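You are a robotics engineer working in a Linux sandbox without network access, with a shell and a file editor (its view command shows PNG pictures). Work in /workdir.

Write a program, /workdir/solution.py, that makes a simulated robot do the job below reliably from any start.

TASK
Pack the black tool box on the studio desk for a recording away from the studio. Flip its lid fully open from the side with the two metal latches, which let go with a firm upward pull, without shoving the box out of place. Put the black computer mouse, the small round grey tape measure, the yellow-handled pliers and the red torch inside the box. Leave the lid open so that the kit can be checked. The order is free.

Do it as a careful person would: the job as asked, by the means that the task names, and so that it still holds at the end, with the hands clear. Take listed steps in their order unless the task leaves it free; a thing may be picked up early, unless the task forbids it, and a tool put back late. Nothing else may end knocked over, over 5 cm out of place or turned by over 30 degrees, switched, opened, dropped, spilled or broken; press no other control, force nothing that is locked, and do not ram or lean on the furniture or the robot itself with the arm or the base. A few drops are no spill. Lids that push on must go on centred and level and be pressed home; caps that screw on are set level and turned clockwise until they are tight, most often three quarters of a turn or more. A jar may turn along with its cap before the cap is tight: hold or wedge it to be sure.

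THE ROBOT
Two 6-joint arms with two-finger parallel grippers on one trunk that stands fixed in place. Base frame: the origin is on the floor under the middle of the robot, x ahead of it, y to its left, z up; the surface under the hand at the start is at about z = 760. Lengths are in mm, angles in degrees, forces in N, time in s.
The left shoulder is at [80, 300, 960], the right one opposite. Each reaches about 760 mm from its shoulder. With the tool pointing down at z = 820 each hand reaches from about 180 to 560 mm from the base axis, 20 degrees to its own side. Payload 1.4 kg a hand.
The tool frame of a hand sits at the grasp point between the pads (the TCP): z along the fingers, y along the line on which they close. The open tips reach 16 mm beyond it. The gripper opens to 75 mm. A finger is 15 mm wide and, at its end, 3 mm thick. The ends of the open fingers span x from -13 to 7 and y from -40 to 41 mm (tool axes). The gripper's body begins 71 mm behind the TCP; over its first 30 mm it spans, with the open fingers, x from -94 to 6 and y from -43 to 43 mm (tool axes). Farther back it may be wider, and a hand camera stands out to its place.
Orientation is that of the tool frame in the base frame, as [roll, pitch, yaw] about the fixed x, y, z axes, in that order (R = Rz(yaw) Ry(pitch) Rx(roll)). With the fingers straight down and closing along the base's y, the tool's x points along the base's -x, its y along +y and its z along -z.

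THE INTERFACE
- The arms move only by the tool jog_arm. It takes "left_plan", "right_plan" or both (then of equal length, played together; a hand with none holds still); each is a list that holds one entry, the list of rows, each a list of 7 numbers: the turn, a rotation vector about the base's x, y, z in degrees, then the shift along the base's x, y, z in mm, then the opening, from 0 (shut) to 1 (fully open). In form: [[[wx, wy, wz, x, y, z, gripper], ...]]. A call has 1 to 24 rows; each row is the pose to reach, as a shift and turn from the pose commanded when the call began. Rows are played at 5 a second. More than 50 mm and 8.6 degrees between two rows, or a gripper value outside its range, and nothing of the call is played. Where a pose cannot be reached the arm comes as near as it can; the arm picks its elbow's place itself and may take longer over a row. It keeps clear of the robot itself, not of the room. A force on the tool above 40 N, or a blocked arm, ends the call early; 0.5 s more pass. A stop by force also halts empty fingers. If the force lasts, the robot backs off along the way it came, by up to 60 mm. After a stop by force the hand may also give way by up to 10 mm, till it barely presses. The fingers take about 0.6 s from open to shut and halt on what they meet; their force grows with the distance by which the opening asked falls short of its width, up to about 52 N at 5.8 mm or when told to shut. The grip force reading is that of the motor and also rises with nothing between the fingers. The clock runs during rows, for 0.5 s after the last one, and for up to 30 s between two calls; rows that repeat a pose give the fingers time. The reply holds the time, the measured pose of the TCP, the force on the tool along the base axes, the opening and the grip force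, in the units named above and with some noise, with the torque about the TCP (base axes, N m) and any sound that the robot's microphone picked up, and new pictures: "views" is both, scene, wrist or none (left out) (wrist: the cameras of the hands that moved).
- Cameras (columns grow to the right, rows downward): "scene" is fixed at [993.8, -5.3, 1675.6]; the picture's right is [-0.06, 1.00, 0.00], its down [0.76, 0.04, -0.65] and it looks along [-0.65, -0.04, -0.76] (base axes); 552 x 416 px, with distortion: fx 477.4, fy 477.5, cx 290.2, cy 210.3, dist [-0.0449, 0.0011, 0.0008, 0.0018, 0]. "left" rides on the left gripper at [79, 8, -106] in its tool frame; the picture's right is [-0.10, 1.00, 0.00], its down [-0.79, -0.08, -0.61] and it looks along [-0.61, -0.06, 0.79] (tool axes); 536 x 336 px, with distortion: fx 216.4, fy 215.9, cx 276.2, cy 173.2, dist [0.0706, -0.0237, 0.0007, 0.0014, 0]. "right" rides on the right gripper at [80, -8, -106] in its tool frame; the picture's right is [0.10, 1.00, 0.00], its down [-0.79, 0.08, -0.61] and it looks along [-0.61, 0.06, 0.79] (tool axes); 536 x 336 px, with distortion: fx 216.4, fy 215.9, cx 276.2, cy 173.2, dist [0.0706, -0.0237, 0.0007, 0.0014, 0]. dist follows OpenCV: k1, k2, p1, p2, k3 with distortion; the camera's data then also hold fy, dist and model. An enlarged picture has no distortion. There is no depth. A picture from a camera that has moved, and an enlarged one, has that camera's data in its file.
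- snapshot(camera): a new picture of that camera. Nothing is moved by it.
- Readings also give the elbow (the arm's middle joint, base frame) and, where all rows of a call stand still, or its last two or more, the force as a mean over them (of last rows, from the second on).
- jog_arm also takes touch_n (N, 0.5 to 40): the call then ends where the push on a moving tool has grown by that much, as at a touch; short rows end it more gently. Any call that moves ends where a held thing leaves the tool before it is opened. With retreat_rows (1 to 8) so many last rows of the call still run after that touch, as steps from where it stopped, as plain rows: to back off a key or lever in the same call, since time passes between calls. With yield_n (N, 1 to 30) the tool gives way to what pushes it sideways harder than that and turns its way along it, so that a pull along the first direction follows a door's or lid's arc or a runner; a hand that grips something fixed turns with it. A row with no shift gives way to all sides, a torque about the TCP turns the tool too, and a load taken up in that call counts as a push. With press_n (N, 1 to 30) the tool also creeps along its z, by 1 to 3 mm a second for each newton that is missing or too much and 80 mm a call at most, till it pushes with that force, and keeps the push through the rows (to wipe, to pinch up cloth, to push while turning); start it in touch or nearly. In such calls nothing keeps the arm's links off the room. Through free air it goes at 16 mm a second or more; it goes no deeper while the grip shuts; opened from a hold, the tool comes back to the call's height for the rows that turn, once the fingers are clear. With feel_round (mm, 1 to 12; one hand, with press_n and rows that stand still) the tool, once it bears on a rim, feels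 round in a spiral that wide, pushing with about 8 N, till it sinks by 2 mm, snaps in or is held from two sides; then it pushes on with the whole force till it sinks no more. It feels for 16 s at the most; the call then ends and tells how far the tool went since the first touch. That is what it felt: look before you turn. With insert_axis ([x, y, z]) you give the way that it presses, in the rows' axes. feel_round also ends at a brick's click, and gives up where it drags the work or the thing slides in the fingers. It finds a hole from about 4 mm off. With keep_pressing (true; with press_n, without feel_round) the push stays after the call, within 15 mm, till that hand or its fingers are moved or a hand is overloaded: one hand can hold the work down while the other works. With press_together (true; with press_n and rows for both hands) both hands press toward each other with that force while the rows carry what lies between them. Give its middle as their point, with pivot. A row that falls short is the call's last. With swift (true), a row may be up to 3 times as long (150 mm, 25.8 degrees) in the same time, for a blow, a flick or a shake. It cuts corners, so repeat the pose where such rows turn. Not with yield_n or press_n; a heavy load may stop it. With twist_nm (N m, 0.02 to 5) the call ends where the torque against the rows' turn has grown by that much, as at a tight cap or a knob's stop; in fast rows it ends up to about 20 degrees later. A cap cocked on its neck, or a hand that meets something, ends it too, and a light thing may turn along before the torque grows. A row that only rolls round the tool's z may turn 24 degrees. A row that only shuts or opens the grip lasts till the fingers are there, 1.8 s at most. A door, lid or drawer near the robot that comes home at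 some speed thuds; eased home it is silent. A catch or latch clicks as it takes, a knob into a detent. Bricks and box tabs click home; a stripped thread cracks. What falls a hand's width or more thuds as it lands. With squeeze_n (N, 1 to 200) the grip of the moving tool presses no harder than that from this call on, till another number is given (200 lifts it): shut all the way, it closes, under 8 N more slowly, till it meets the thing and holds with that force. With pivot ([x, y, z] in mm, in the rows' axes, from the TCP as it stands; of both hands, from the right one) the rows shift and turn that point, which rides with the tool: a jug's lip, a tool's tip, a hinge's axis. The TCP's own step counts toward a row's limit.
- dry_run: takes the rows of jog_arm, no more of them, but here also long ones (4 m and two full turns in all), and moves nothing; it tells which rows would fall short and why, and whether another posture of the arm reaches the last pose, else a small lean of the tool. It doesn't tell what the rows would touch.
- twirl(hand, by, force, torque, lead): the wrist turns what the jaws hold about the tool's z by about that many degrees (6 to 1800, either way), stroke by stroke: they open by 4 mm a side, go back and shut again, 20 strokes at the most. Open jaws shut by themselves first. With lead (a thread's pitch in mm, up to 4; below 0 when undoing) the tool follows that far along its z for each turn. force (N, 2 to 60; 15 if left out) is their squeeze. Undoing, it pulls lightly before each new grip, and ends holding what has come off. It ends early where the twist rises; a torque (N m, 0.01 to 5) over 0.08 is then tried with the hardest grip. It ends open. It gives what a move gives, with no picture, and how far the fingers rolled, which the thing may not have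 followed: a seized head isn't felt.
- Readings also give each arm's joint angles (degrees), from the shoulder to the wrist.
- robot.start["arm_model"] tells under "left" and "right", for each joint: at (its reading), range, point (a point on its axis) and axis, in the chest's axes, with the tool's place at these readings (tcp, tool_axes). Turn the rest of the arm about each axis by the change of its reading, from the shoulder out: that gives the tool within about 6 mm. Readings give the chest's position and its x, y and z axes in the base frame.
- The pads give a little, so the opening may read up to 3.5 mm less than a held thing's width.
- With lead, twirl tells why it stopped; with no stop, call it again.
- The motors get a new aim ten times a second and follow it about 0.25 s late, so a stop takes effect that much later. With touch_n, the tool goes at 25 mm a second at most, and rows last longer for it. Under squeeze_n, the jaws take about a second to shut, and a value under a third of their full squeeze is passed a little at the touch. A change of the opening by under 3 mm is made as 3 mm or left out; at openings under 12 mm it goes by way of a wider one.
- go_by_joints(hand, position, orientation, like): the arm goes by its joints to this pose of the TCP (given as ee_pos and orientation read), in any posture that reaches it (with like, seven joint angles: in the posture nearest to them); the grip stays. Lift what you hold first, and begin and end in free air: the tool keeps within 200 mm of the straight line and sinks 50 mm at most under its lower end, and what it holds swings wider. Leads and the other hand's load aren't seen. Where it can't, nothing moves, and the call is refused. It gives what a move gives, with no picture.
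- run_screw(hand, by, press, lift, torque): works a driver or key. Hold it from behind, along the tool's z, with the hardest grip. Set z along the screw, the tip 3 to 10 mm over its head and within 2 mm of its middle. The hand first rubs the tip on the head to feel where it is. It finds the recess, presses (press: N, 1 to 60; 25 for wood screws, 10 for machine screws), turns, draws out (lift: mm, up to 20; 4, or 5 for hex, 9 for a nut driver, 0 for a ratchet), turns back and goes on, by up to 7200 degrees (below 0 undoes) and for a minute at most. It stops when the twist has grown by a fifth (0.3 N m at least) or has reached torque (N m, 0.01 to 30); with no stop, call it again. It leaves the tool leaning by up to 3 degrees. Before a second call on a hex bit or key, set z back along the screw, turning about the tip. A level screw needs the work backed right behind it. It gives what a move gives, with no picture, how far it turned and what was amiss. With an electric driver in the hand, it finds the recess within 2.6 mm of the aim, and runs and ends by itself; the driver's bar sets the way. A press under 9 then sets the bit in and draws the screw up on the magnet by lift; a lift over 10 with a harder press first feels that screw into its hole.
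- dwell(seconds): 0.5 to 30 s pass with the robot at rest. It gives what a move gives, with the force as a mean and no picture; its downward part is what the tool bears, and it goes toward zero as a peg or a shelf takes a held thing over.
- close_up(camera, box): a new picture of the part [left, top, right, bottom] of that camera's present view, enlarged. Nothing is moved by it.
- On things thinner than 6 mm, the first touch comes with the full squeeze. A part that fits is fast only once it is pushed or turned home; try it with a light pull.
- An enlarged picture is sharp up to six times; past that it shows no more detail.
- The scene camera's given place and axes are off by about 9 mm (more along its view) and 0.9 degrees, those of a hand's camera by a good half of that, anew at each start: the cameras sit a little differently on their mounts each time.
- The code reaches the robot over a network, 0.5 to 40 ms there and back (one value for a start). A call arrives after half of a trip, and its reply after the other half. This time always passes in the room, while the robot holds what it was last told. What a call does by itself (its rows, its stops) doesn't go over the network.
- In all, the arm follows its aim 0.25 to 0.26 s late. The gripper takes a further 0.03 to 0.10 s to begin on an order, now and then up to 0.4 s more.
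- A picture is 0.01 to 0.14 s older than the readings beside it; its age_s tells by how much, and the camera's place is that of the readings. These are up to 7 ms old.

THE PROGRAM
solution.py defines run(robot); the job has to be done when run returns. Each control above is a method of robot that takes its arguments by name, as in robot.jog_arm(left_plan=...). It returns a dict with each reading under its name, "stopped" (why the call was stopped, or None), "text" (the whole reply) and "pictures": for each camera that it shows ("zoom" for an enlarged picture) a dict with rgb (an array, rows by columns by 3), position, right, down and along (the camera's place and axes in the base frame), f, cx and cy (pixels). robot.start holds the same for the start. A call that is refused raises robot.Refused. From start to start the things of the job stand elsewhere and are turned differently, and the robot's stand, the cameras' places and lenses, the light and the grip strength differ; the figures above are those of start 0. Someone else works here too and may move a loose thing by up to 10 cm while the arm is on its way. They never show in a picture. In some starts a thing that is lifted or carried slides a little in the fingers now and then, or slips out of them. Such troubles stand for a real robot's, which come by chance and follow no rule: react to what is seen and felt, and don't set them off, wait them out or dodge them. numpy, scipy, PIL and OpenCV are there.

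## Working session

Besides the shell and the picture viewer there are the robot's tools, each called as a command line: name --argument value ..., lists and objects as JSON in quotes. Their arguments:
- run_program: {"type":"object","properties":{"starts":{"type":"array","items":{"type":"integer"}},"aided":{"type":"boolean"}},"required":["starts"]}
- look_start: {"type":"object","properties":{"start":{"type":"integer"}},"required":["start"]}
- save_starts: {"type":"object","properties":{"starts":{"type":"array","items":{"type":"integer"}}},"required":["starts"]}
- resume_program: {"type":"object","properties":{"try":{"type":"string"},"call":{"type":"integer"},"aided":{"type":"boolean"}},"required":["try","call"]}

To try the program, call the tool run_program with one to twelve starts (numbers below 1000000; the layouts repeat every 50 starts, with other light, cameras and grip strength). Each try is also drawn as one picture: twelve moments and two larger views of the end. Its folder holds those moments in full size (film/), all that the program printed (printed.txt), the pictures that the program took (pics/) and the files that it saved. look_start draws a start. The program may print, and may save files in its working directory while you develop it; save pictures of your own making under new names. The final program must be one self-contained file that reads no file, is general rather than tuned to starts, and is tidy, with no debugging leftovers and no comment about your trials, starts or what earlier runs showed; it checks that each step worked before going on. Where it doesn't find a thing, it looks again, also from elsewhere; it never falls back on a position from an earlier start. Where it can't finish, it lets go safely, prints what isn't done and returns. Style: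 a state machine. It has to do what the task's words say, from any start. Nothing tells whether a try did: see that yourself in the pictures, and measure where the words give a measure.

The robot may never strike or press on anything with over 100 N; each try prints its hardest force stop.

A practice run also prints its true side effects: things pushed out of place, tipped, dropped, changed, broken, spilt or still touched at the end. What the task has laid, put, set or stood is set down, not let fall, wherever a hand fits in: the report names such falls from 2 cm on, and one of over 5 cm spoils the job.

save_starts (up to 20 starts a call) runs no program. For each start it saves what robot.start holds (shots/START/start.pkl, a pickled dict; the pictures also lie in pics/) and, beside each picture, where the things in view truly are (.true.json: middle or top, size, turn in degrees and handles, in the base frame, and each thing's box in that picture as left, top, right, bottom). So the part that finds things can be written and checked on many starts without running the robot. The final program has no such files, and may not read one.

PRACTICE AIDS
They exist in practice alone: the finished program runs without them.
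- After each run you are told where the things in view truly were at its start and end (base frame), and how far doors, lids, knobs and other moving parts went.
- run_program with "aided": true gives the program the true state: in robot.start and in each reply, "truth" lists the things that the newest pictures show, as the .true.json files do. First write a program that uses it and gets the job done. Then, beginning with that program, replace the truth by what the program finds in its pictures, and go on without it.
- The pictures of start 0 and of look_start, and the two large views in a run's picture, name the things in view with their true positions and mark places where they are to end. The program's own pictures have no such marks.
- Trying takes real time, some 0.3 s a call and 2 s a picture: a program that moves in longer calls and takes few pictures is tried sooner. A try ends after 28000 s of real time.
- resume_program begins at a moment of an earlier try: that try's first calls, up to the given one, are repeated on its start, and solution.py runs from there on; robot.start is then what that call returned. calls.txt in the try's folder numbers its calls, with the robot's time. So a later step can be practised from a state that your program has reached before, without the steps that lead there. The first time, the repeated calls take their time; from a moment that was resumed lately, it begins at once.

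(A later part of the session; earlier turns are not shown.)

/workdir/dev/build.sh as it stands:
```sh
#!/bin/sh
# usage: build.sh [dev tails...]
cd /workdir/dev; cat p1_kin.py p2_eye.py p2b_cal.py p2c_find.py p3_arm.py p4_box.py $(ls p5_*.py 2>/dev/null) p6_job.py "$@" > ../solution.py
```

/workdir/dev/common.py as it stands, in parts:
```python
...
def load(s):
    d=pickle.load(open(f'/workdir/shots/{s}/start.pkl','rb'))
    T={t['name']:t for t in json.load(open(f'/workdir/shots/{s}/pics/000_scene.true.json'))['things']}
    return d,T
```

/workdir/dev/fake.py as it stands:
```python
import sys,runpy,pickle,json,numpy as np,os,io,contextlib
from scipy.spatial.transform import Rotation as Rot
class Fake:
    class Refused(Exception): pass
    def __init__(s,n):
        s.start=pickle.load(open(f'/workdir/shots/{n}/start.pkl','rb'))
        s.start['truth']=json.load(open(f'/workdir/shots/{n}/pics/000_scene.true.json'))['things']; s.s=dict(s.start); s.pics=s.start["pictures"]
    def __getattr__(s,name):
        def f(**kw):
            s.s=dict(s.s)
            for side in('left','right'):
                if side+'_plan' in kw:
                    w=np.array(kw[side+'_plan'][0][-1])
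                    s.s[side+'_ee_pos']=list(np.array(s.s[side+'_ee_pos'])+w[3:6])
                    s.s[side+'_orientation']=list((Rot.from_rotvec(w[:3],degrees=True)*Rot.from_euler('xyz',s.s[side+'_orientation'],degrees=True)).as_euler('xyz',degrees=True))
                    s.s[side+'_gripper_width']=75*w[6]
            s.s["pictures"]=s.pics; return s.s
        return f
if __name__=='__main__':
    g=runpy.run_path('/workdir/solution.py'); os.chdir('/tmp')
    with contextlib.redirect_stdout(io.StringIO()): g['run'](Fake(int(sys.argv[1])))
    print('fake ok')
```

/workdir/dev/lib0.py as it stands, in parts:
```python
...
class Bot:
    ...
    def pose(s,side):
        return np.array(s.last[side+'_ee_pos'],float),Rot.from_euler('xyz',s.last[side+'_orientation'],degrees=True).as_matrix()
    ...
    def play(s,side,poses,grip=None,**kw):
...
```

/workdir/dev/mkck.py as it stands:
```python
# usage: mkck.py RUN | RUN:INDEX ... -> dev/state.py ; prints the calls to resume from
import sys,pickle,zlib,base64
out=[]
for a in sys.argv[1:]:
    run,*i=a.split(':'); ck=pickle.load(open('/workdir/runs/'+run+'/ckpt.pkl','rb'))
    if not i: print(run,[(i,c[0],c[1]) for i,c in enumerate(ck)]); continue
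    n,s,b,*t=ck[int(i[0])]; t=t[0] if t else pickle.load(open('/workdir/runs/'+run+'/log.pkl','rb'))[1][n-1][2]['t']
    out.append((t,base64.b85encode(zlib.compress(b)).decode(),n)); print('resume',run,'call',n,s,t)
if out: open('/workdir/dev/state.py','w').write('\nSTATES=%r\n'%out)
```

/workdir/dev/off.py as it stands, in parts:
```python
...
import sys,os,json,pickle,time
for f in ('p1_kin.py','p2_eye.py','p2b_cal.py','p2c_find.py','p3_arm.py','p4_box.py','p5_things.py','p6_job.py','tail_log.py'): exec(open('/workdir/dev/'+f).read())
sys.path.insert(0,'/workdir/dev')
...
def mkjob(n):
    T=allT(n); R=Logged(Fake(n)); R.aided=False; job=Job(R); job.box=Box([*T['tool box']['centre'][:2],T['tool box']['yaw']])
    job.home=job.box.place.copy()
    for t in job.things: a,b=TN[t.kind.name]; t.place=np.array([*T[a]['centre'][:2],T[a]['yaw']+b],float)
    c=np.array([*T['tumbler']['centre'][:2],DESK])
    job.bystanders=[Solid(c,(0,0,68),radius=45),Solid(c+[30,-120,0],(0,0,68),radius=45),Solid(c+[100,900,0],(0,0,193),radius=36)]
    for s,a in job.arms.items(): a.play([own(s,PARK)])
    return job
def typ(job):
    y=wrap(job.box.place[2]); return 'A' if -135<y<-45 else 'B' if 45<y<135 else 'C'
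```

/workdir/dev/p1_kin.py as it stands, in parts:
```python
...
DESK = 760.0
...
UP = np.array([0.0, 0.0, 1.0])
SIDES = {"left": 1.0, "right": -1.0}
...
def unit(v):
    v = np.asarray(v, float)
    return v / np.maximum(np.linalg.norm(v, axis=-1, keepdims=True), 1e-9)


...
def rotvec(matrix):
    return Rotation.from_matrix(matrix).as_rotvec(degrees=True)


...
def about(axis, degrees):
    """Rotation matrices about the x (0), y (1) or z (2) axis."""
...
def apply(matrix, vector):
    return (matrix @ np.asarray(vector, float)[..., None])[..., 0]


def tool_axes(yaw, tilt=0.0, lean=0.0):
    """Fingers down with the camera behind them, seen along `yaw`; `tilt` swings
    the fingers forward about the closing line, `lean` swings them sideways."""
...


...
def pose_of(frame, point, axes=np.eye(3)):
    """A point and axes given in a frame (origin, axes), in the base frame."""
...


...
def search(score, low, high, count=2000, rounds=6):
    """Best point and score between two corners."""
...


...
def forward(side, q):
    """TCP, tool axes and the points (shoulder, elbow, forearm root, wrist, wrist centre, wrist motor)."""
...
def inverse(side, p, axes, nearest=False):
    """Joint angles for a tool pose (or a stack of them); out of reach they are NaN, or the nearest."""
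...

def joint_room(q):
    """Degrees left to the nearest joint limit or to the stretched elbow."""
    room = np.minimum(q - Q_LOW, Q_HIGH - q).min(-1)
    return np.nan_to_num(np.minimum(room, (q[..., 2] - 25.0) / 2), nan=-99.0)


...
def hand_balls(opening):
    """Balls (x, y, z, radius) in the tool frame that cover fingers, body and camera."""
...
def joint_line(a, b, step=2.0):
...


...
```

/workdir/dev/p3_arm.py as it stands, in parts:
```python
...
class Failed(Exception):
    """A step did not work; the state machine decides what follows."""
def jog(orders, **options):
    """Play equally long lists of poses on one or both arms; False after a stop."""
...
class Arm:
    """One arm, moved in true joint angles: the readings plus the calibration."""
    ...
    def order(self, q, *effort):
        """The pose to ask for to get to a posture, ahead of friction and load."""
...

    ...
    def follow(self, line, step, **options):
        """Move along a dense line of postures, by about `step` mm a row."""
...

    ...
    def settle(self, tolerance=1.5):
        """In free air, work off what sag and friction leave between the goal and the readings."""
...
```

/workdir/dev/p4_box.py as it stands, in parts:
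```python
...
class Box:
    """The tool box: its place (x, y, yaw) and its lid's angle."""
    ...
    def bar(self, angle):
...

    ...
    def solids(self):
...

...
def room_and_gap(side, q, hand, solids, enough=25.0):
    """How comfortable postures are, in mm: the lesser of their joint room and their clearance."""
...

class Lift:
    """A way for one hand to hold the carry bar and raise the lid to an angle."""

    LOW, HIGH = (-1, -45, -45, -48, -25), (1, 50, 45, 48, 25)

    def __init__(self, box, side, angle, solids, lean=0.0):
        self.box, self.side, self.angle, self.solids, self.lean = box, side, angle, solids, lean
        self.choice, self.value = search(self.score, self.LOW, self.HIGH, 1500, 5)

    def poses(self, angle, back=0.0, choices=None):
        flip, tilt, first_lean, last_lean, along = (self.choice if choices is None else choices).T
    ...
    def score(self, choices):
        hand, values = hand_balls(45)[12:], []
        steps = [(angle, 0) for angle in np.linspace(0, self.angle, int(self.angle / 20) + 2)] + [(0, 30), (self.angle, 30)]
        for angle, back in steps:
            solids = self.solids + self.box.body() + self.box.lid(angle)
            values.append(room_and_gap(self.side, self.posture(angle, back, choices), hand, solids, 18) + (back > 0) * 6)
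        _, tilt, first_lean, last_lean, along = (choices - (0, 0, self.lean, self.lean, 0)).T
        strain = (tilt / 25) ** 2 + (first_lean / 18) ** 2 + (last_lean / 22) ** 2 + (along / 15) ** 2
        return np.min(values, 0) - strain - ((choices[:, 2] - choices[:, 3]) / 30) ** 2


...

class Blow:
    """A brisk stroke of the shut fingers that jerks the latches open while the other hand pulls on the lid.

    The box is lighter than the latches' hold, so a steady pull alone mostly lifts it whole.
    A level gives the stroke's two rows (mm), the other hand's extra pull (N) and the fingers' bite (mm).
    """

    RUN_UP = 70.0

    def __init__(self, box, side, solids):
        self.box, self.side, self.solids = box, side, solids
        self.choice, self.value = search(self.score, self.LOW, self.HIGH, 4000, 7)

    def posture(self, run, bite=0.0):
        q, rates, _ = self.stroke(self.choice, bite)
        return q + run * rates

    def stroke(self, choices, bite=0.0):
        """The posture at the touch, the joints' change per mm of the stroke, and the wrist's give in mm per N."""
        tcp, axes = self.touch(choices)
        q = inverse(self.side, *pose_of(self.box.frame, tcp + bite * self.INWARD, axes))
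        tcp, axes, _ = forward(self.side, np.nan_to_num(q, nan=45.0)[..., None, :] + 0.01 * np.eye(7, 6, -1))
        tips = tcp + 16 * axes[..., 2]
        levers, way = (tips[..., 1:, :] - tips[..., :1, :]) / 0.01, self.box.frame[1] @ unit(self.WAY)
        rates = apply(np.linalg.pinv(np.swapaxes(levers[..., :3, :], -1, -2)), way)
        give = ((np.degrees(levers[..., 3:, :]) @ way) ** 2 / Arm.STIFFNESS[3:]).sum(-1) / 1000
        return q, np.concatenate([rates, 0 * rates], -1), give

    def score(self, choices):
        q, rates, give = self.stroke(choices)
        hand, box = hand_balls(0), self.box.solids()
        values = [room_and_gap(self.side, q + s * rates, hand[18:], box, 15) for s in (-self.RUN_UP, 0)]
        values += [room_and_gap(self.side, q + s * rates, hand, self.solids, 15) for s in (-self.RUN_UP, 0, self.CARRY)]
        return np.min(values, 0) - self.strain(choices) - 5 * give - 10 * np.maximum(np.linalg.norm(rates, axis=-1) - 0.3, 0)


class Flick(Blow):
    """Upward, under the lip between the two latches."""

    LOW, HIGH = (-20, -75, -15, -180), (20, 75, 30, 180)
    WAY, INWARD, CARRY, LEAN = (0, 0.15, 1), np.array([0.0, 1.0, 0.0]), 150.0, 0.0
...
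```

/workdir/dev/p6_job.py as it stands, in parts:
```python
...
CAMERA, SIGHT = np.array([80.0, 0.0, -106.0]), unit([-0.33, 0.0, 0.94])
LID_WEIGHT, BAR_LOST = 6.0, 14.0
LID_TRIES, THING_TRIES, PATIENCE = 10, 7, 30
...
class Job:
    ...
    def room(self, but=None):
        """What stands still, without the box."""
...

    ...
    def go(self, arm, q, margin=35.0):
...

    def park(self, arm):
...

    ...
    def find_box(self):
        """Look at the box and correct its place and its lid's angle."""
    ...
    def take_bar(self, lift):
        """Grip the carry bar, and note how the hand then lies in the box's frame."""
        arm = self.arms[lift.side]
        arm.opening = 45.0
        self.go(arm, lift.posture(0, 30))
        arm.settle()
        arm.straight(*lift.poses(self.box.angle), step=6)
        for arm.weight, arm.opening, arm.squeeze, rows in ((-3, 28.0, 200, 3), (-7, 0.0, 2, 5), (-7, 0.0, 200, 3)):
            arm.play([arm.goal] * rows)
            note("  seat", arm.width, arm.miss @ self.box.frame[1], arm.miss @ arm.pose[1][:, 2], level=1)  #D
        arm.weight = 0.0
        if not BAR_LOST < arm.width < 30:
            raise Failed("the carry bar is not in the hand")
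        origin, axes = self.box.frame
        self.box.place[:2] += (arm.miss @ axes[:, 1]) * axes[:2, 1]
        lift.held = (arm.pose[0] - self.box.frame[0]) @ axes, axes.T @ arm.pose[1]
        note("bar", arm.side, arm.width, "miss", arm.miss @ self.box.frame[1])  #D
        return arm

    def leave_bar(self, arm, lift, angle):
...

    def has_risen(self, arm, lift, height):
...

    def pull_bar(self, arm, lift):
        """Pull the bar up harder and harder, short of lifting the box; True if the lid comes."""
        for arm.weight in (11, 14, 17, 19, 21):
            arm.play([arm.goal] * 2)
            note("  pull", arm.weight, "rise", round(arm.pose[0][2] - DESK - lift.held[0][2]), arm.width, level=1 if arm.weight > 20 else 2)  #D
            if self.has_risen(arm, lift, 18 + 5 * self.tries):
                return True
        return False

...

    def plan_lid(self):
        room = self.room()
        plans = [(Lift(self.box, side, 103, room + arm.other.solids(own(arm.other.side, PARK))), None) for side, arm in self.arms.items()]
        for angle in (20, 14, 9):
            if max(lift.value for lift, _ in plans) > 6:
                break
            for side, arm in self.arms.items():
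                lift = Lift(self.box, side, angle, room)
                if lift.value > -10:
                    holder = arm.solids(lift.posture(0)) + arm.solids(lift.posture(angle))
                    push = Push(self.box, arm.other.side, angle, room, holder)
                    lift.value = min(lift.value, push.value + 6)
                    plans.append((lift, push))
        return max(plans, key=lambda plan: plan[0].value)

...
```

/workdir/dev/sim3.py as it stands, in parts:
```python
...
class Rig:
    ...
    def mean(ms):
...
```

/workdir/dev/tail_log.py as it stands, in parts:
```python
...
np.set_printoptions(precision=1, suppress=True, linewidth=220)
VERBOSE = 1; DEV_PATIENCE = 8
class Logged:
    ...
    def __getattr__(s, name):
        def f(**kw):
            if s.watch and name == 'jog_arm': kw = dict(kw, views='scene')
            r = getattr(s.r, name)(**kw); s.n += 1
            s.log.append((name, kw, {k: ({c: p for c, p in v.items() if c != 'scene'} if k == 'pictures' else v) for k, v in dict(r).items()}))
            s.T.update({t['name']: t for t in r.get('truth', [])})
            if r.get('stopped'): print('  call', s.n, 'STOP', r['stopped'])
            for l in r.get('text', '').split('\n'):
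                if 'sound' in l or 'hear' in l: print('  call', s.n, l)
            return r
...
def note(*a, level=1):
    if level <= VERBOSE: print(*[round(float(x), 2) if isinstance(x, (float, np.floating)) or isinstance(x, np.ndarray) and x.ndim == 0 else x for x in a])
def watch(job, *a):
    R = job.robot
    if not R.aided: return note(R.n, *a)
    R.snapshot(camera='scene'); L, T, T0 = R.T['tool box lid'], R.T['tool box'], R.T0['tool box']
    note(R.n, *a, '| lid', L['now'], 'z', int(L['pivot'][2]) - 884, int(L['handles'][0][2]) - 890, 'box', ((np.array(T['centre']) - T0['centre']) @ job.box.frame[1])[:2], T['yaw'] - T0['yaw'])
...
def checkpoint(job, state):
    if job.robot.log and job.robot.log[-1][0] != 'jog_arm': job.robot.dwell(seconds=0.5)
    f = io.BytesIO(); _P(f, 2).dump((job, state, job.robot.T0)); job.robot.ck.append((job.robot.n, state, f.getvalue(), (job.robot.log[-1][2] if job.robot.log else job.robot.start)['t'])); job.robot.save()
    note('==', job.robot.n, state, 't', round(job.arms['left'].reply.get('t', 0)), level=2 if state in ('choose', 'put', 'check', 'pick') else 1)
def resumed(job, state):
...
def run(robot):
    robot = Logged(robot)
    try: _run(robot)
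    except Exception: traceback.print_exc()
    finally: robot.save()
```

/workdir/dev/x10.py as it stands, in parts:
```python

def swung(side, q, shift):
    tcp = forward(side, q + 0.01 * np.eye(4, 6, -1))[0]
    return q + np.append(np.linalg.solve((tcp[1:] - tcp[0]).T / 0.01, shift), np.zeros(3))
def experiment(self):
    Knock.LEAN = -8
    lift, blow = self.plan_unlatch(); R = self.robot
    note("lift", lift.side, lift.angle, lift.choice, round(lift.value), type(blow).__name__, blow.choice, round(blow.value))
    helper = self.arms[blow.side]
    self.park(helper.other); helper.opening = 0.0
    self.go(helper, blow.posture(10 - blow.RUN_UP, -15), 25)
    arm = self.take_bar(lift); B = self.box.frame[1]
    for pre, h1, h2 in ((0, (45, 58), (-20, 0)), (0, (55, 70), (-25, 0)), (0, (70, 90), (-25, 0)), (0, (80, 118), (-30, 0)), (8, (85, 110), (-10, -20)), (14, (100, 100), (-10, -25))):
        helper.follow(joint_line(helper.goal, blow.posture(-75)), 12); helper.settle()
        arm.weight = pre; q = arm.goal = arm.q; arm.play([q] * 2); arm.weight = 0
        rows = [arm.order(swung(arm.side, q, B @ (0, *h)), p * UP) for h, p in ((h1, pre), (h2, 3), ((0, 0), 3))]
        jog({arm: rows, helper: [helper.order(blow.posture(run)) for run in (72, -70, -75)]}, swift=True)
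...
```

```bash
cd /workdir/dev; cp p4_box.py p4_old.bak; cp p6_job.py p6_old2.bak; python3 - <<'E'
s=open('p1_kin.py').read()
s=s.replace('''def joint_room(q):''','''def swung(side, q, shift):
    """The posture in which the three big joints alone have moved the fingertips by `shift`."""
    def tips(q):
        tcp, axes, _ = forward(side, q)
        return tcp + 16 * axes[..., 2]

    target, nudges = tips(q) + shift, np.eye(3, 6)
    for _ in range(3):
        levers = (tips(q[..., None, :] + 0.01 * nudges) - tips(q)[..., None, :]) / 0.01
        damped = levers @ np.swapaxes(levers, -1, -2) + 0.1 * np.eye(3)
        q = q + apply(np.linalg.inv(np.nan_to_num(damped, nan=0.0) + 1e-9 * np.eye(3)) @ levers, target - tips(q)) @ nudges
    return q


def joint_room(q):''')
open('p1_kin.py','w').write(s)
s=open('p4_box.py').read()
i=s.index('class Blow:')
s=s[:i]+'''class Blow:
    """A brisk stroke of the shut fingers that jerks the latches open while the other hand has the carry bar.

    The box is lighter than the latches' hold, so a steady pull alone mostly lifts it whole.
    Each level holds the rows of the hand on the bar and those of the striking one, from mild to hard,
    as shifts in mm toward the hinge and upward.
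    """

    def __init__(self, box, side, solids):
        self.box, self.side, self.solids = box, side, solids
        self.choice, self.value = search(self.score, self.LOW, self.HIGH, 3000, 7)

    def posture(self, shift, choices=None, offset=None):
        """The posture with the fingertips shifted from the touch; `offset` is how far the box is off its place."""
        origin, axes = self.box.frame
        frame = origin + (self.HANG * UP if offset is None else offset), axes
        q = inverse(self.side, *pose_of(frame, *self.touch(self.choice if choices is None else choices)))
        return swung(self.side, q, axes[:, 1:] @ shift)

    def give(self, q):
        """How far the wrist lets the fingertips give way to the blow, in mm per N."""
        tcp, axes, _ = forward(self.side, np.nan_to_num(q)[..., None, :] + 0.01 * np.eye(7, 6, -1)[[0, 4, 5, 6]])
        tips = (tcp + 16 * axes[..., 2]) @ self.box.frame[1][:, 1:] @ unit(self.START)
        return (np.degrees((tips[..., 1:] - tips[..., :1]) / 0.01) ** 2 / Arm.STIFFNESS[3:]).sum(-1) / 1000

    def score(self, choices):
        hand, way = hand_balls(0), [self.posture(shift, choices) for shift in ((0, 0), self.START, self.END)]
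        values = [room_and_gap(self.side, q, hand[18:], self.box.solids(), 15) for q in way[:2]]
        values += [room_and_gap(self.side, q, hand, self.solids, 15) for q in way]
        rate = np.nan_to_num(np.linalg.norm(way[1] - way[0], axis=-1)) / np.linalg.norm(self.START)
        return np.min(values, 0) - self.strain(choices) - 5 * self.give(way[0]) - 10 * np.maximum(rate - 0.3, 0)


class Flick(Blow):
    """Upward, under the lip between the two latches, with the box hanging just over the desk."""

    LOW, HIGH = (-20, -75, -15, -180), (20, 75, 30, 180)
    HANG, LEAN, START, END, CLEAR = 36.0, 0.0, (-2, -52), (0, 110), (-40, -30)
    LEVELS = (([(0, -20), (0, -36)], [(18, 93), (10, 110)]),
              ([(-25, -75), (0, -20)], [(18, 93), (20, 150)]),
              ([(-48, -135), (0, 0)], [(18, 93), (30, 200)]),
              ([(48, 12), (-25, -115), (0, 0)], [(20, -66), (55, 75), (40, 170)]))
    TIP = np.array([(x + t * widen, s * (3 + 6 * t), 16 - 30 * t)
                    for x, widen in ((-8, -18), (-1, -8), (6, 2)) for s in (-1, 1) for t in np.linspace(0, 1.2, 37)])

    def hook(self, choices):
        """Tool axes, the spot of the fingertips that meets the lip, and how steeply they slope off it there."""
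        axes = tool_axes(90 + choices[..., 1], 90 - choices[..., 2]) @ about(2, choices[..., 3])
        x, y, z = np.moveaxis(self.TIP @ np.swapaxes(axes, -1, -2), -1, 0)
        depth = y.max(-1, keepdims=True) - y
        low, top, high = ((z - 8 * np.maximum(depth - d, 0)).max(-1) for d in (2.5, 4.5, 5.5))
        return axes, np.stack([x[..., ::37].mean(-1), y.max(-1), top], -1), np.degrees(np.arctan2(high - low, 3))

    def touch(self, choices):
        axes, spot, _ = self.hook(choices)
        return np.multiply.outer(choices[..., 0], (1, 0, 0)) + (0, -103, 126) - spot, axes

    def strain(self, choices):
        return (choices[:, 0] / 8) ** 2 + 0.4 * np.maximum(self.hook(choices)[2] - 15, 0)


class Knock(Blow):
    """Level, on the wall under the hinge: for latches that face away, out of the arms' reach."""

    LOW, HIGH = (-120, -60, -10, -180), (120, 60, 60, 180)
    HANG, LEAN, START, END, CLEAR = 0.0, -8.0, (75, 0), (-40, 0), (75, 0)
    LEVELS = tuple(([yank, (-25, 0)], [(-72, 4), (70, 0)]) for yank in ((48, 62), (64, 84), (80, 118))) + (
        ([(40, -65), (105, 65), (-28, 0)], [(88, 0), (-58, 12), (30, 0)]),)

    def touch(self, choices):
        axes = tool_axes(choices[..., 1] - 90, 90 - choices[..., 2]) @ about(2, choices[..., 3])
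        return np.multiply.outer(choices[..., 0], (1, 0, 0)) + (0, 104, 118) - 16 * axes[..., 2], axes

    def strain(self, choices):
        return 6 + (choices[:, 0] / 30) ** 2 + (choices[:, 1] / 25) ** 2 + ((choices[:, 2] - 10) / 15) ** 2
'''
open('p4_box.py','w').write(s)

s=open('p6_job.py').read()
i=s.index('    def pull_bar(self'); j=s.index('    def plan_lid(self')
s=s[:i]+'''    def lid_comes(self, arm, lift, pulls=()):
        """After some firmer pulls on the bar, see whether one that is too weak for the whole box raises it."""
        arm.goal, arm.trim = arm.q, np.zeros(6)
        for arm.weight in (*pulls, 13):
            arm.play([arm.goal] * 3)
            note("  pull", arm.weight, "rise", round(arm.pose[0][2] - DESK - lift.held[0][2]), arm.width, level=2)  #D
            if self.has_risen(arm, lift, 30):
                break
        return self.has_risen(arm, lift, 12)

    def move_bar(self, arm, lift, height):
        """Bring the bar over the box's own place, and say how far it stays off it; None if the grip is lost."""
        tcp, axes = pose_of(Box(self.home).frame, *lift.held)
        arm.weight, arm.trim = BOX_WEIGHT if height else 3.0, np.zeros(6)
        aim = inverse(arm.side, tcp + (height or 4) * UP, axes, nearest=True)
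        arm.follow(joint_line(arm.q, aim), 8)
        for _ in range(8):
            miss = arm.miss * (1, 1, height > 0)
            if np.linalg.norm(miss) < 4 or arm.width < BAR_LOST:
                break
            arm.trim = np.clip(arm.trim + swung(arm.side, aim, -0.7 * miss) - aim, -8, 8)
            arm.play([aim] * 2)
        if arm.width > BAR_LOST:
            self.box.place = self.home + np.append((arm.pose[0] - tcp)[:2], rotvec(arm.pose[1] @ axes.T)[2])
            return (arm.pose[0] - tcp)[2] * UP

    def set_back(self, arm, lift):
        """Draw the box back to its own place by the bar, and let the hand go slack; False if the grip is lost."""
        if arm.width < BAR_LOST or self.move_bar(arm, lift, 0) is None:
            return False
        arm.trim = np.zeros(6)
        arm.play([arm.q] * 2)
        return True

    def plan_unlatch(self):
        plans = []
        for (side, arm), style in itertools.product(self.arms.items(), (Flick, Knock)):
            lift = max((Lift(self.box, side, angle, self.room(), style.LEAN) for angle in (18, 8)),
                       key=lambda lift: min(lift.value, 5) + 0.4 * lift.angle)
            if lift.value > -15:
                holder = arm.solids(lift.posture(0)) + arm.solids(lift.posture(lift.angle))
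                plans.append((lift, style(self.box, arm.other.side, self.room() + holder)))
        if not plans:
            raise Failed("the carry bar is out of reach")
        return max(plans, key=lambda plan: min(plan[0].value, 0) + plan[0].value + plan[1].value)

    def jolt(self, arm, lift, blow):
        """Both hands' brisk rows of the present level; they end with the box on the desk and the striking hand clear."""
        helper, plane = arm.other, self.box.frame[1][:, 1:]
        tugs, strokes = blow.LEVELS[min(self.tries, len(blow.LEVELS) - 1)]
        offset = self.move_bar(arm, lift, blow.HANG) if blow.HANG else np.zeros(3)
        if offset is None:
            return
        helper.follow(joint_line(helper.goal, blow.posture(blow.START, offset=offset)), 10)
        helper.settle()
        watch(self, "ready", offset, arm.miss @ self.box.frame[1], helper.miss @ self.box.frame[1], level=2)  #D
        start = arm.goal
        rows = [arm.order(swung(arm.side, start, plane @ tug)) for tug in tugs]
        arm.weight, arm.trim = 4.0, np.zeros(6)
        rows.append(arm.order(swung(arm.side, start, (4 - blow.HANG) * UP)))
        back = (blow.CLEAR[0], strokes[-1][1] / 2)
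        jog({arm: rows, helper: [helper.order(blow.posture(shift, offset=offset)) for shift in (*strokes, back)]}, swift=True)
        watch(self, "blow", self.tries, "width", arm.width)  #D
        helper.follow(joint_line(helper.goal, blow.posture(back)), 20)

    def unlatch(self):
        """One hand pulls on the carry bar, and where that is not enough the other one jolts the box, harder each time."""
        lift, blow = self.plan_unlatch()
        note("lift", lift.side, lift.angle, lift.choice, round(lift.value), type(blow).__name__, blow.choice, round(blow.value), "give", blow.give(blow.posture((0, 0))))  #D
        helper = self.arms[blow.side]
        self.park(helper.other)
        helper.opening = 0.0
        self.go(helper, blow.posture(blow.CLEAR), 25)
        arm = self.take_bar(lift)
        self.latched = not self.lid_comes(arm, lift, () if self.tries else (13, 17, 21))
        while self.set_back(arm, lift) and self.latched and self.tries < LID_TRIES:
            helper.follow(joint_line(helper.goal, blow.posture(blow.CLEAR)), 20)
            self.jolt(arm, lift, blow)
            self.tries += 1
            self.latched = not (self.set_back(arm, lift) and self.lid_comes(arm, lift))
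        self.leave_bar(arm, lift, 0)
        watch(self, "set back", self.box.place - self.home, "latched", self.latched)  #D
        self.find_box()
        return "choose"

'''+s[j:]
s=s.replace("LID_WEIGHT, BAR_LOST = 6.0, 14.0","BOX_WEIGHT, LID_WEIGHT, BAR_LOST = 17.0, 6.0, 14.0")
s=s.replace("arm.miss @ arm.pose[1][:, 2], level=1)","arm.miss @ arm.pose[1][:, 2], level=2)")
open('p6_job.py','w').write(s)
s=open('tail_log.py').read()
s=s.replace("def watch(job, *a):\n    R = job.robot\n","def watch(job, *a, level=1):\n    R = job.robot\n    if level > VERBOSE: return\n")
s=s.replace("VERBOSE = 1; DEV_PATIENCE = 8","VERBOSE = globals().get('VERBOSE', 1); DEV_PATIENCE = 8")
s=s.replace("    note('==', job.robot.n","    if state == globals().get('END'): raise SystemExit\n    note('==', job.robot.n")
s=s.replace("    except Exception: traceback.print_exc()","    except SystemExit: pass\n    except Exception: traceback.print_exc()")
s=s.replace("print('  call', s.n, 'STOP', r['stopped'])","print('  call', s.n, 'STOP', r['stopped'].split(' (the readings')[0].split('; the comm')[0][11:])")
open('tail_log.py','w').write(s)
E
cat > t54.py <<'E'
from off import *
for n in map(int,sys.argv[1:]):
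    t=time.time(); job=mkjob(n); l,b=job.plan_unlatch()
    print(n,typ(job),job.box.place.round().astype(int),l.side[0],l.choice[1:3].round().astype(int),round(l.value),type(b).__name__[0],b.choice.round().astype(int),round(b.value),'give %.1f'%b.give(b.posture((0,0))),'%.0fs'%(time.time()-t),flush=True)
E
export OMP_NUM_THREADS=1 OPENBLAS_NUM_THREADS=1; python3 t54.py 0 2 4 6 9 11 14 16 > /tmp/a1.txt & python3 t54.py 26 27 35 43 22 30 7 10 21 > /tmp/a2.txt; wait; cat /tmp/a1.txt /tmp/a2.txt
```

```text
0 A [535  66 -74] l [35  6] 14 F [  0 -33   1 -97] 13 give 0.5 5s
2 A [507 162 -91] l [-13   8] 15 F [  2  13   8 -74] 5 give 1.7 5s
4 A [446  45 -93] l [-19   4] 16 F [  1  18  17 -81] 1 give 1.9 5s
6 A [485 133 -91] l [-12   7] 16 F [  0  13  14 -83] 2 give 1.8 5s
9 A [571 130 -85] l [-14  12] 14 F [  3  -6   1 -75] 7 give 1.2 5s
11 A [ 450   67 -101] l [-15   5] 16 F [  0  20  16 -81] 3 give 1.7 6s
14 A [582  35 -92] l [-2 22] 10 F [  1 -19  -1 -69] 10 give 0.5 5s
16 A [522  53 -93] r [42 11] 12 F [ 1 26  2 96] 12 give 0.6 5s
26 A [488 196 -81] l [-15   6] 16 F [  2   2  15 -86] 2 give 1.8 5s
27 A [ 553  143 -103] l [-1 13] 14 F [-2 -3  0 83] 6 give 1.8 5s
35 A [630  76 -87] l [39 21] 3 F [  0 -21  -2 -69] 9 give 0.7 4s
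43 A [460 110 -90] l [-15   4] 16 F [ -2  13  16 -83] 1 give 1.8 6s
22 C [ 560  -16 -179] r [32 -7] 16 F [  0   3   0 -93] 13 give 0.4 5s
30 C [532  49   3] l [24 -6] 17 F [ 0 -3  0 90] 13 give 0.4 5s
7 B [574  -3  89] l [-17 -18] 17 K [  2   9   9 -92] 9 give 0.1 6s
10 B [643  82  99] l [-18 -24] 16 K [  -1    9    9 -119] 9 give 0.0 5s
21 B [630  37  88] l [-13 -29] 16 K [   1    8    8 -111] 9 give 0.0 6s
```

```bash
cd /workdir/dev; python3 - <<'E'
s=open('p4_box.py').read()
s=s.replace('''class Lift:
    """A way for one hand to hold the carry bar and raise the lid to an angle."""
''','''def wrist_levers(side, q, way):
    """The torque in N m on each wrist joint from one newton on the fingertips."""
    tcp, axes, _ = forward(side, np.nan_to_num(q)[..., None, :] + 0.01 * np.eye(7, 6, -1)[[0, 4, 5, 6]])
    tips = (tcp + 16 * axes[..., 2]) @ way
    return np.degrees(tips[..., 1:] - tips[..., :1]) / 10


class Lift:
    """A way for one hand to hold the carry bar and raise the lid to an angle, with a load in N on the wrist."""
''')
s=s.replace('''    def __init__(self, box, side, angle, solids, lean=0.0):
        self.box, self.side, self.angle, self.solids, self.lean = box, side, angle, solids, lean
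''','''    def __init__(self, box, side, angle, solids, lean=0.0, load=0.0):
        self.box, self.side, self.angle, self.solids, self.lean, self.load = box, side, angle, solids, lean, load
''')
s=s.replace('''        return np.min(values, 0) - strain - ((choices[:, 2]''','''        torque = self.load * abs(wrist_levers(self.side, self.posture(0, 0, choices), UP)).max(-1)
        strain += 15 * np.maximum(torque - 1.1, 0) ** 2
        return np.min(values, 0) - strain - ((choices[:, 2]''')
i=s.index('    def give(self, q):'); j=s.index('    def score(self, choices):',i)
s=s[:i]+s[j:]
s=s.replace('''        return np.min(values, 0) - self.strain(choices) - 5 * self.give(way[0]) - 10 * np.maximum(rate - 0.3, 0)''','''        levers = wrist_levers(self.side, way[0], self.box.frame[1][:, 1:] @ unit(self.START))
        give = 1000 * (levers ** 2 / Arm.STIFFNESS[3:]).sum(-1)
        return np.min(values, 0) - self.strain(choices) - 5 * give - 10 * np.maximum(rate - 0.3, 0)''')
s=s.replace("self.LOW, self.HIGH, 3000, 7)","self.LOW, self.HIGH, 5000, 8)")
open('p4_box.py','w').write(s)
s=open('p6_job.py').read()
s=s.replace("self.room(), style.LEAN)","self.room(), style.LEAN, BOX_WEIGHT)").replace(', "give", blow.give(blow.posture((0, 0))))  #D',')  #D')
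open('p6_job.py','w').write(s)
s=open('t54.py').read()
s=s.replace("'give %.1f'%b.give(b.posture((0,0)))","'torque %.1f'%(17*abs(wrist_levers(l.side,l.posture(0),UP)).max())")
open('t54.py','w').write(s)
E
export OMP_NUM_THREADS=1 OPENBLAS_NUM_THREADS=1; python3 t54.py 0 1 8 12 14 16 > /tmp/a1.txt & python3 t54.py 35 36 22 7 10 21 > /tmp/a2.txt; wait; cat /tmp/a1.txt /tmp/a2.txt; python3 mkck.py 032_start16:1; echo "VERBOSE=2; END='open_lid'" >> state.py; ./build.sh state.py tail_log.py
```

```text
0 A [535  66 -74] l [36 -1] 14 F [  2 -33   0 -97] 13 torque 1.1 7s
1 A [560  10 -90] l [43  9] 7 F [  0 -23   0 -94] 13 torque 1.5 7s
8 A [526  21 -92] l [-14   8] 14 F [  2 -12   4 -94] 11 torque 1.2 8s
12 A [521  64 -78] l [30  3] 14 F [  1 -21   6 -97] 10 torque 1.1 8s
14 A [582  35 -92] l [43 14] 3 F [ -1 -18   2 -80] 10 torque 1.6 7s
16 A [522  53 -93] l [-10   9] 14 F [ -3  -2   9 -89] 7 torque 1.1 7s
35 A [630  76 -87] l [-23  21] -3 F [  1 -21  -2 -69] 9 torque 1.9 4s
36 A [575  55 -90] l [37 12] 8 F [  2 -16   1 -88] 12 torque 1.5 7s
22 C [ 560  -16 -179] r [40 12] 12 F [  0   3   0 -94] 13 torque 1.4 8s
7 B [574  -3  89] r [-26 -12] 12 K [ -1 -10   9  95] 9 torque 1.6 9s
10 B [643  82  99] l [-24 -21] 1 K [   0    9    9 -118] 9 torque 2.1 5s
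21 B [630  37  88] l [ -6 -45] 0 K [   2    8    8 -111] 9 torque 2.0 5s
resume 032_start16 call 48 unlatch 85.2
```

```bash
cd /workdir/dev; sed -i 's/style.LEAN, BOX_WEIGHT)/style.LEAN, BOX_WEIGHT * (style.HANG > 0))/' p6_job.py; ./build.sh state.py tail_log.py
```

```text
(no output)
```

resume_program --try "032_start16" --call 48 --aided true

```text
start 16: the program ran to its end; ended at 543 s after 201 calls; force stops 0; side effects: none; picture: runs/042_start16/film.png
truly, at the start (base frame, mm): tool box lid middle [521.0, 53.0, 927.0], turned to -0.0 degrees (shut 0.0, open 105.0); computer mouse middle [575.0, -288.0, 779.0], turned -112.0 degrees; tool box middle [522.0, 53.0, 821.0], turned -93.0 degrees; tape measure middle [283.0, 50.0, 793.0], turned 47.0 degrees; pliers middle [321.0, -333.0, 768.0], turned 122.0 degrees; torch middle [298.0, -154.0, 782.0], turned -164.0 degrees; tumbler middle [540.0, -460.0, 806.0], turned -90.0 degrees; notepad middle [430.0, 480.0, 764.0], turned -90.0 degrees; mug middle [570.0, -580.0, 807.0], turned -30.0 degrees; controller stop key middle [720.0, -302.0, 794.0], slid to -0.0 (shut 0.0, open 3.0); controller undo key middle [720.0, -336.0, 794.0], slid to -0.0 (shut 0.0, open 3.0); controller play key middle [720.0, -268.0, 794.0], slid to -0.0 (shut 0.0, open 3.0); controller bounce key middle [720.0, -370.0, 794.0], slid to -0.0 (shut 0.0, open 3.0); controller record key middle [720.0, -234.0, 794.0], slid to -0.0 (shut 0.0, open 3.0); controller arm key middle [720.0, -200.0, 794.0], slid to -0.0 (shut 0.0, open 3.0); water bottle middle [640.0, 440.0, 866.0], turned -90.0 degrees
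truly, at the end (base frame, mm): tool box lid middle [553.0, 36.0, 931.0], turned to 2.4 degrees (shut 0.0, open 105.0); computer mouse middle [575.0, -288.0, 779.0], turned -112.0 degrees; tool box middle [552.0, 36.0, 822.0], turned -84.0 degrees; tape measure middle [283.0, 50.0, 793.0], turned 47.0 degrees; pliers middle [321.0, -333.0, 768.0], turned 122.0 degrees; torch middle [288.0, -157.0, 782.0], turned -163.0 degrees; lid middle [640.0, 440.0, 970.0], turned -90.0 degrees; notepad middle [430.0, 480.0, 764.0], turned -90.0 degrees; water bottle middle [640.0, 440.0, 866.0], turned -90.0 degrees; controller arm key middle [720.0, -200.0, 794.0], slid to -0.0 (shut 0.0, open 3.0); controller record key middle [720.0, -234.0, 794.0], slid to -0.0 (shut 0.0, open 3.0); interface monitor knob middle [844.0, 5.0, 821.0], turned to 67.5 degrees (shut 0.0, open 270.0); audio interface middle [840.0, 50.0, 785.0], turned -85.0 degrees
truly, parts that move: tool box lid turns from 0 (shut) to 105 (open) degrees: -0 at the start, -0 to 44.6 on the way, 2.4 at the end; controller stop key slides from 0 (shut) to 3 (open) mm: -0 at the start, -0 to -0 on the way, -0 at the end; controller undo key slides from 0 (shut) to 3 (open) mm: -0 at the start, -0 to -0 on the way, -0 at the end; controller play key slides from 0 (shut) to 3 (open) mm: -0 at the start, -0 to -0 on the way, -0 at the end; controller bounce key slides from 0 (shut) to 3 (open) mm: -0 at the start, -0 to -0 on the way, -0 at the end; controller record key slides from 0 (shut) to 3 (open) mm: -0 at the start, -0 to -0 on the way, -0 at the end; controller arm key slides from 0 (shut) to 3 (open) mm: -0 at the start, -0 to -0 on the way, -0 at the end; controller level fader slides from 0 (shut) to 70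 (open) mm: 35 at the start, 35 to 35 on the way, 35 at the end
rise 5 22.0
72 ready [ 0.   0.  35.1] [-0.7 -0.7 -1.4] [ 0.  -0.1  0.4] | lid 0.1 z 28 28 box [-3.  -1.1] 0.0
  call 73 STOP row 3 (right hand): the arm was blocked (forearm on the other arm)
74 blow 0 width 17.2 | lid 35.3 z 1 122 box [ -1.4 -25. ] 2.0
  pull 13 rise 69 13.2
89 set back [11.  -3.7  0.7] latched True | lid 2.4 z 1 9 box [  1.5 -38. ] 3.0
box fit [-18.8   5.1   3.1] 0.02 0.23 0.22
box fit [-51.2   2.9   1.5] 4.0 0.38 0.21
== 99 choose t 174
pliers Packing right [  1.   -6.6   0.4  -1.2  90.   32.1 -16.5   0.4 -78.   -6.6   1.9] 23.47 fall 0.52
== 100 choose t 174
torch Staging right [   0.2   21.3   11.3  -22.    64.   397.9 -251.   -93.1] -1.93 fall 0.0
== 101 choose t 174
mouse Packing right [ -0.2  -4.3   1.6   2.4  90.   37.8 -23.3  21.3 -74.3  -4.1   1.6] 18.52 fall 0.17
== 102 choose t 174
tape measure Packing left [  0.4   1.6  -5.4   1.5  90.   74.6  21.8  17.3  73.7   1.6 -11. ] 18.44 fall 0.85
== 103 choose t 174
== 104 unlatch t 174
lift left 18 [  0.9 -11.3   6.6  26.1  -2.8] 16 Flick [ -0.2   4.6  15.9 -86.6] 2
  seat 27.9 [-3.3 -2.4 -4.8] 3.84
  seat 25.3 [-3.8 -2.4 -6.6] 5.48
  seat 22.0 [-4.1 -1.1 -6.3] 5.32
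bar left 22.0 miss [-4.1 -1.1 -6.3]
  pull 13 rise 5 22.2
  call 125 STOP row 2 (left hand): the held thing left the tool
128 set back [-3.7 -1.4 -0.6] latched True | lid 2.4 z 1 9 box [  8.5 -40.7] 2.0
box fit [21.3 14.   6.2] 80.67 0.23 0.23
box fit [-35.2  -5.4   2.4] 3.05 0.45 0.23
== 138 choose t 312
== 139 unlatch t 312
lift left 18 [-0.9 24.7  6.  26.6 -1.5] 15 Flick [  1.7   4.6  15.7 -86.7] 2
  seat 27.9 [-0.6  0.1 -1.8] 1.4
  seat 22.4 [-0.9 -2.3 -3.5] 2.62
  seat 22.0 [-0.8 -2.3 -3.4] 2.57
bar left 22.0 miss [-0.8 -2.3 -3.4]
  pull 13 rise 5 22.0
169 ready [ 0.   0.  55.4] [ 2.9  7.6 25.4] [-0.4 -0.2  0.2] | lid 35.0 z 1 121 box [ -2.8 -54.2] 1.0
171 blow 2 width 19.1 | lid 28.8 z 1 102 box [ -2.8 -54.2] 1.0
  pull 13 rise 31 20.9
196 set back [-4.9 -2.5 -2.4] latched False | lid 11.8 z 1 44 box [  5.7 -25.7] -3.0
box fit [-20.4   9.1  -0.5] 3.13 0.18 0.16
box fit [-21.7  87.1  -3.9] 106.45 0.26 0.26
box fit [12.6 -6.  -0.9] 0.0 0.29 0.24
unlatch: the box is not where it was
== 216 recover t 451
box fit [-8.5  4.7  1. ] 4.0 0.2 0.09
box fit [41.  61.1  1.4] 106.62 0.25 0.2
box fit [-8.5  1.   0.4] 4.0 0.3 0.23
recover: the box is not where it was
== 231 recover t 487
box fit [-15.2  25.   -2.3] 4.0 0.11 0.05
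box fit [67.1 69.5 26.7] 3.86 0.23 0.18
box fit [ 33.2 -14.2  10.9] 2.55 0.31 0.18
== 248 choose t 536
```

```bash
cd /workdir/dev; head -16 ../runs/042_start16/printed.txt | cut -c1-150; cat > t57.py <<'E'
from off import *
run,a,b,base=sys.argv[1],int(sys.argv[2]),int(sys.argv[3]),int(sys.argv[4])
s,log=pickle.load(open('../runs/%s/log.pkl'%run,'rb'))
job=mkjob(int(run.split('start')[1])); B=job.box.frame[1]; O=job.box.frame[0]
for i,(n,k,r) in enumerate(log):
    c=i+1+base
    if a<=c<=b and n=='jog_arm':
        print(c,*['%s n%d ask%s at%s F%s w%.0f'%(side[0],len(k[side+'_plan'][0]),(np.array(k[side+'_plan'][0][-1][3:6])@B).round().astype(int),((np.array(r[side+'_ee_pos'])-O)@B).round().astype(int),(np.array(r[side+'_force'])@B).round().astype(int),r[side+'_gripper_width']) for side in SIDES if side+'_plan' in k],'STOP' if r['stopped'] else '')
E
python3 t57.py 042_start16 56 88 48; echo; python3 t57.py 042_start16 113 126 48
```

```text
== 48 unlatch t 85
lift left 18 [  0.5 -10.8   7.9  32.2  -1.1] 15 Flick [ -1.3  -2.9   8.9 -89.1] 7
  seat 27.9 [-1.1 -1.7 -2. ] 1.55
  seat 22.4 [-1.8 -0.5 -3.5] 3.06
  seat 22.0 [-1.8 -0.4 -3.6] 3.17
bar left 22.0 miss [-1.8 -0.4 -3.6]
  pull 13 rise 5 22.0
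  pull 17 rise 6 22.0
  pull 21 rise 8 22.0
  pull 13 rise 5 22.0
72 ready [ 0.   0.  35.1] [-0.7 -0.7 -1.4] [ 0.  -0.1  0.4] | lid 0.1 z 28 28 box [-3.  -1.1] 0.0
  call 73 STOP row 3 (right hand): the arm was blocked (forearm on the other arm)
74 blow 0 width 17.2 | lid 35.3 z 1 122 box [ -1.4 -25. ] 2.0
  pull 13 rise 69 13.2
89 set back [11.  -3.7  0.7] latched True | lid 2.4 z 1 9 box [  1.5 -38. ] 3.0
box fit [-18.8   5.1   3.1] 0.02 0.23 0.22
56 l n1 ask[-1  0  4] at[ -5  -5 233] F[-1 -3 -3] w45 
57 l n9 ask[  5   5 -34] at[  1  -2 206] F[2 7 4] w45 
58 l n3 ask[ -4  -4 -13] at[  0  -2 204] F[-3 -6  0] w28 
59 l n5 ask[ -6  -6 -17] at[ -1  -1 202] F[-2 -3  4] w22 
60 l n3 ask[0 0 0] at[ -1  -1 202] F[-1 -3  5] w22 
61 l n4 ask[21 23 89] at[  0   0 207] F[ -3  -8 -15] w22 
62 l n3 ask[ 4  2 19] at[  1   0 208] F[ -3  -6 -16] w22 
63 l n3 ask[ 4  1 20] at[  2   1 210] F[  0   1 -15] w22 
64 l n3 ask[ -8  -4 -39] at[  1   0 207] F[ -2  -3 -12] w22 
65 l n1 ask[-11  -9 -43] at[  1   0 205] F[-1 -4 -4] w22 
66 l n2 ask[ 2  0 -1] at[  1   0 204] F[ -4 -10  -6] w22 
67 r n1 ask[0 0 4] at[   1 -158  134] F[-4  0  1] w0 
68 l n12 ask[ 9  6 97] at[ -3  -3 233] F[ -2  -6 -19] w22 
69 l n2 ask[1 1 4] at[ -2  -1 237] F[  4  11 -10] w22 
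70 r n7 ask[ -5  37 -26] at[  -3 -121  114] F[ 3 -2  2] w0 
71 r n1 ask[ 0  1 -2] at[  -3 -120  112] F[ 5 -2  2] w0 
73 l n3 ask[-13  -6 -92] at[ -3  31 262] F[-2 -7 -4] w17 r n3 ask[  3 -40 108] at[  -2 -109  238] F[ 2  0 -1] w0 STOP
75 r n4 ask[  3 -50 -18] at[   0 -158  216] F[-4  1  0] w0 
76 l n12 ask[  6 -28 -41] at[ -1  25 258] F[-3  3  9] w17 
77 l n2 ask[  0 -18  -1] at[ -1  20 256] F[-2  5  8] w17 
78 l n2 ask[  1 -13   3] at[ -1  16 255] F[-3  6  5] w17 
79 l n2 ask[ 3 -3 17] at[ -1  15 255] F[-2  8  1] w17 
80 l n2 ask[ 3 -2  3] at[  0  13 256] F[-2  8  1] w17 
81 l n2 ask[ 2 -1  0] at[  0  12 255] F[-2  9  0] w17 
82 l n2 ask[ 2 -1  0] at[  2  11 255] F[-3  4 -1] w18 
83 l n2 ask[1 0 0] at[  2  10 255] F[-4  4  0] w18 
84 l n2 ask[0 0 0] at[  2  10 255] F[-3  5 -2] w18 
85 l n3 ask[-7 48 29] at[  1  14 257] F[-2 -2 -4] w17 
86 l n4 ask[ 9 15 62] at[  0  32 274] F[ 2 10 -4] w13 
87 l n3 ask[0 0 0] at[ 14  27 326] F[-2 -2 -3] w45 
88 l n18 ask[ -17  -23 -101] at[  1   7 235] F[2 2 1] w45 

113 l n5 ask[ -6  -6 -16] at[ -3 -38 207] F[-2 -4  4] w25 
114 l n3 ask[0 0 0] at[ -3 -37 207] F[-2 -3  4] w22 
115 l n4 ask[23 23 72] at[ -2 -36 212] F[-3 -3 -9] w22 
116 l n20 ask[-15  30 -36] at[ -3 -14 209] F[ -2 -10  -4] w22 
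117 l n2 ask[-2 13  1] at[ -3  -8 209] F[2 1 4] w22 
118 l n2 ask[-2  8  0] at[ -3  -4 209] F[ -1 -10  -3] w22 
119 l n2 ask[-2  6  0] at[ -4   1 209] F[ -1 -10  -3] w22 
120 l n2 ask[  7 -31  -3] at[ -1  -1 210] F[ 0 -4 -4] w22 
121 r n3 ask[-11  38   1] at[   4 -160  139] F[ 4 -2  2] w0 
122 l n10 ask[12  7 96] at[  2  29 275] F[ 3 13 -2] w14 
123 l n2 ask[ -3 -12 -25] at[  2  19 270] F[ 0  4 -3] w14 
124 l n2 ask[-2 -2  0] at[  1  18 270] F[ 3 12  0] w14 
125 l n2 ask[-2  0  3] at[  4   3 295] F[-1 -2 -1] w0 STOP
126 l n3 ask[0 0 0] at[  3   2 290] F[1 5 2] w45 
```

```bash
cd /workdir; python3 - <<'E'
import cv2,glob,numpy as np
f=sorted(glob.glob('runs/042_start16/pics/*scene*.png')); print([x.split('/')[-1] for x in f][:8])
a=[cv2.resize(cv2.imread(x)[60:360,170:530],None,fx=1.4,fy=1.4) for x in f[:4]]
cv2.imwrite('view/v.png',np.hstack(a[1:4]))
E
```

```text
['090_scene.png', '092_scene.png', '109_scene.png', '155_scene.png', '200_scene.png', '202_scene.png', '228_scene.png']
```

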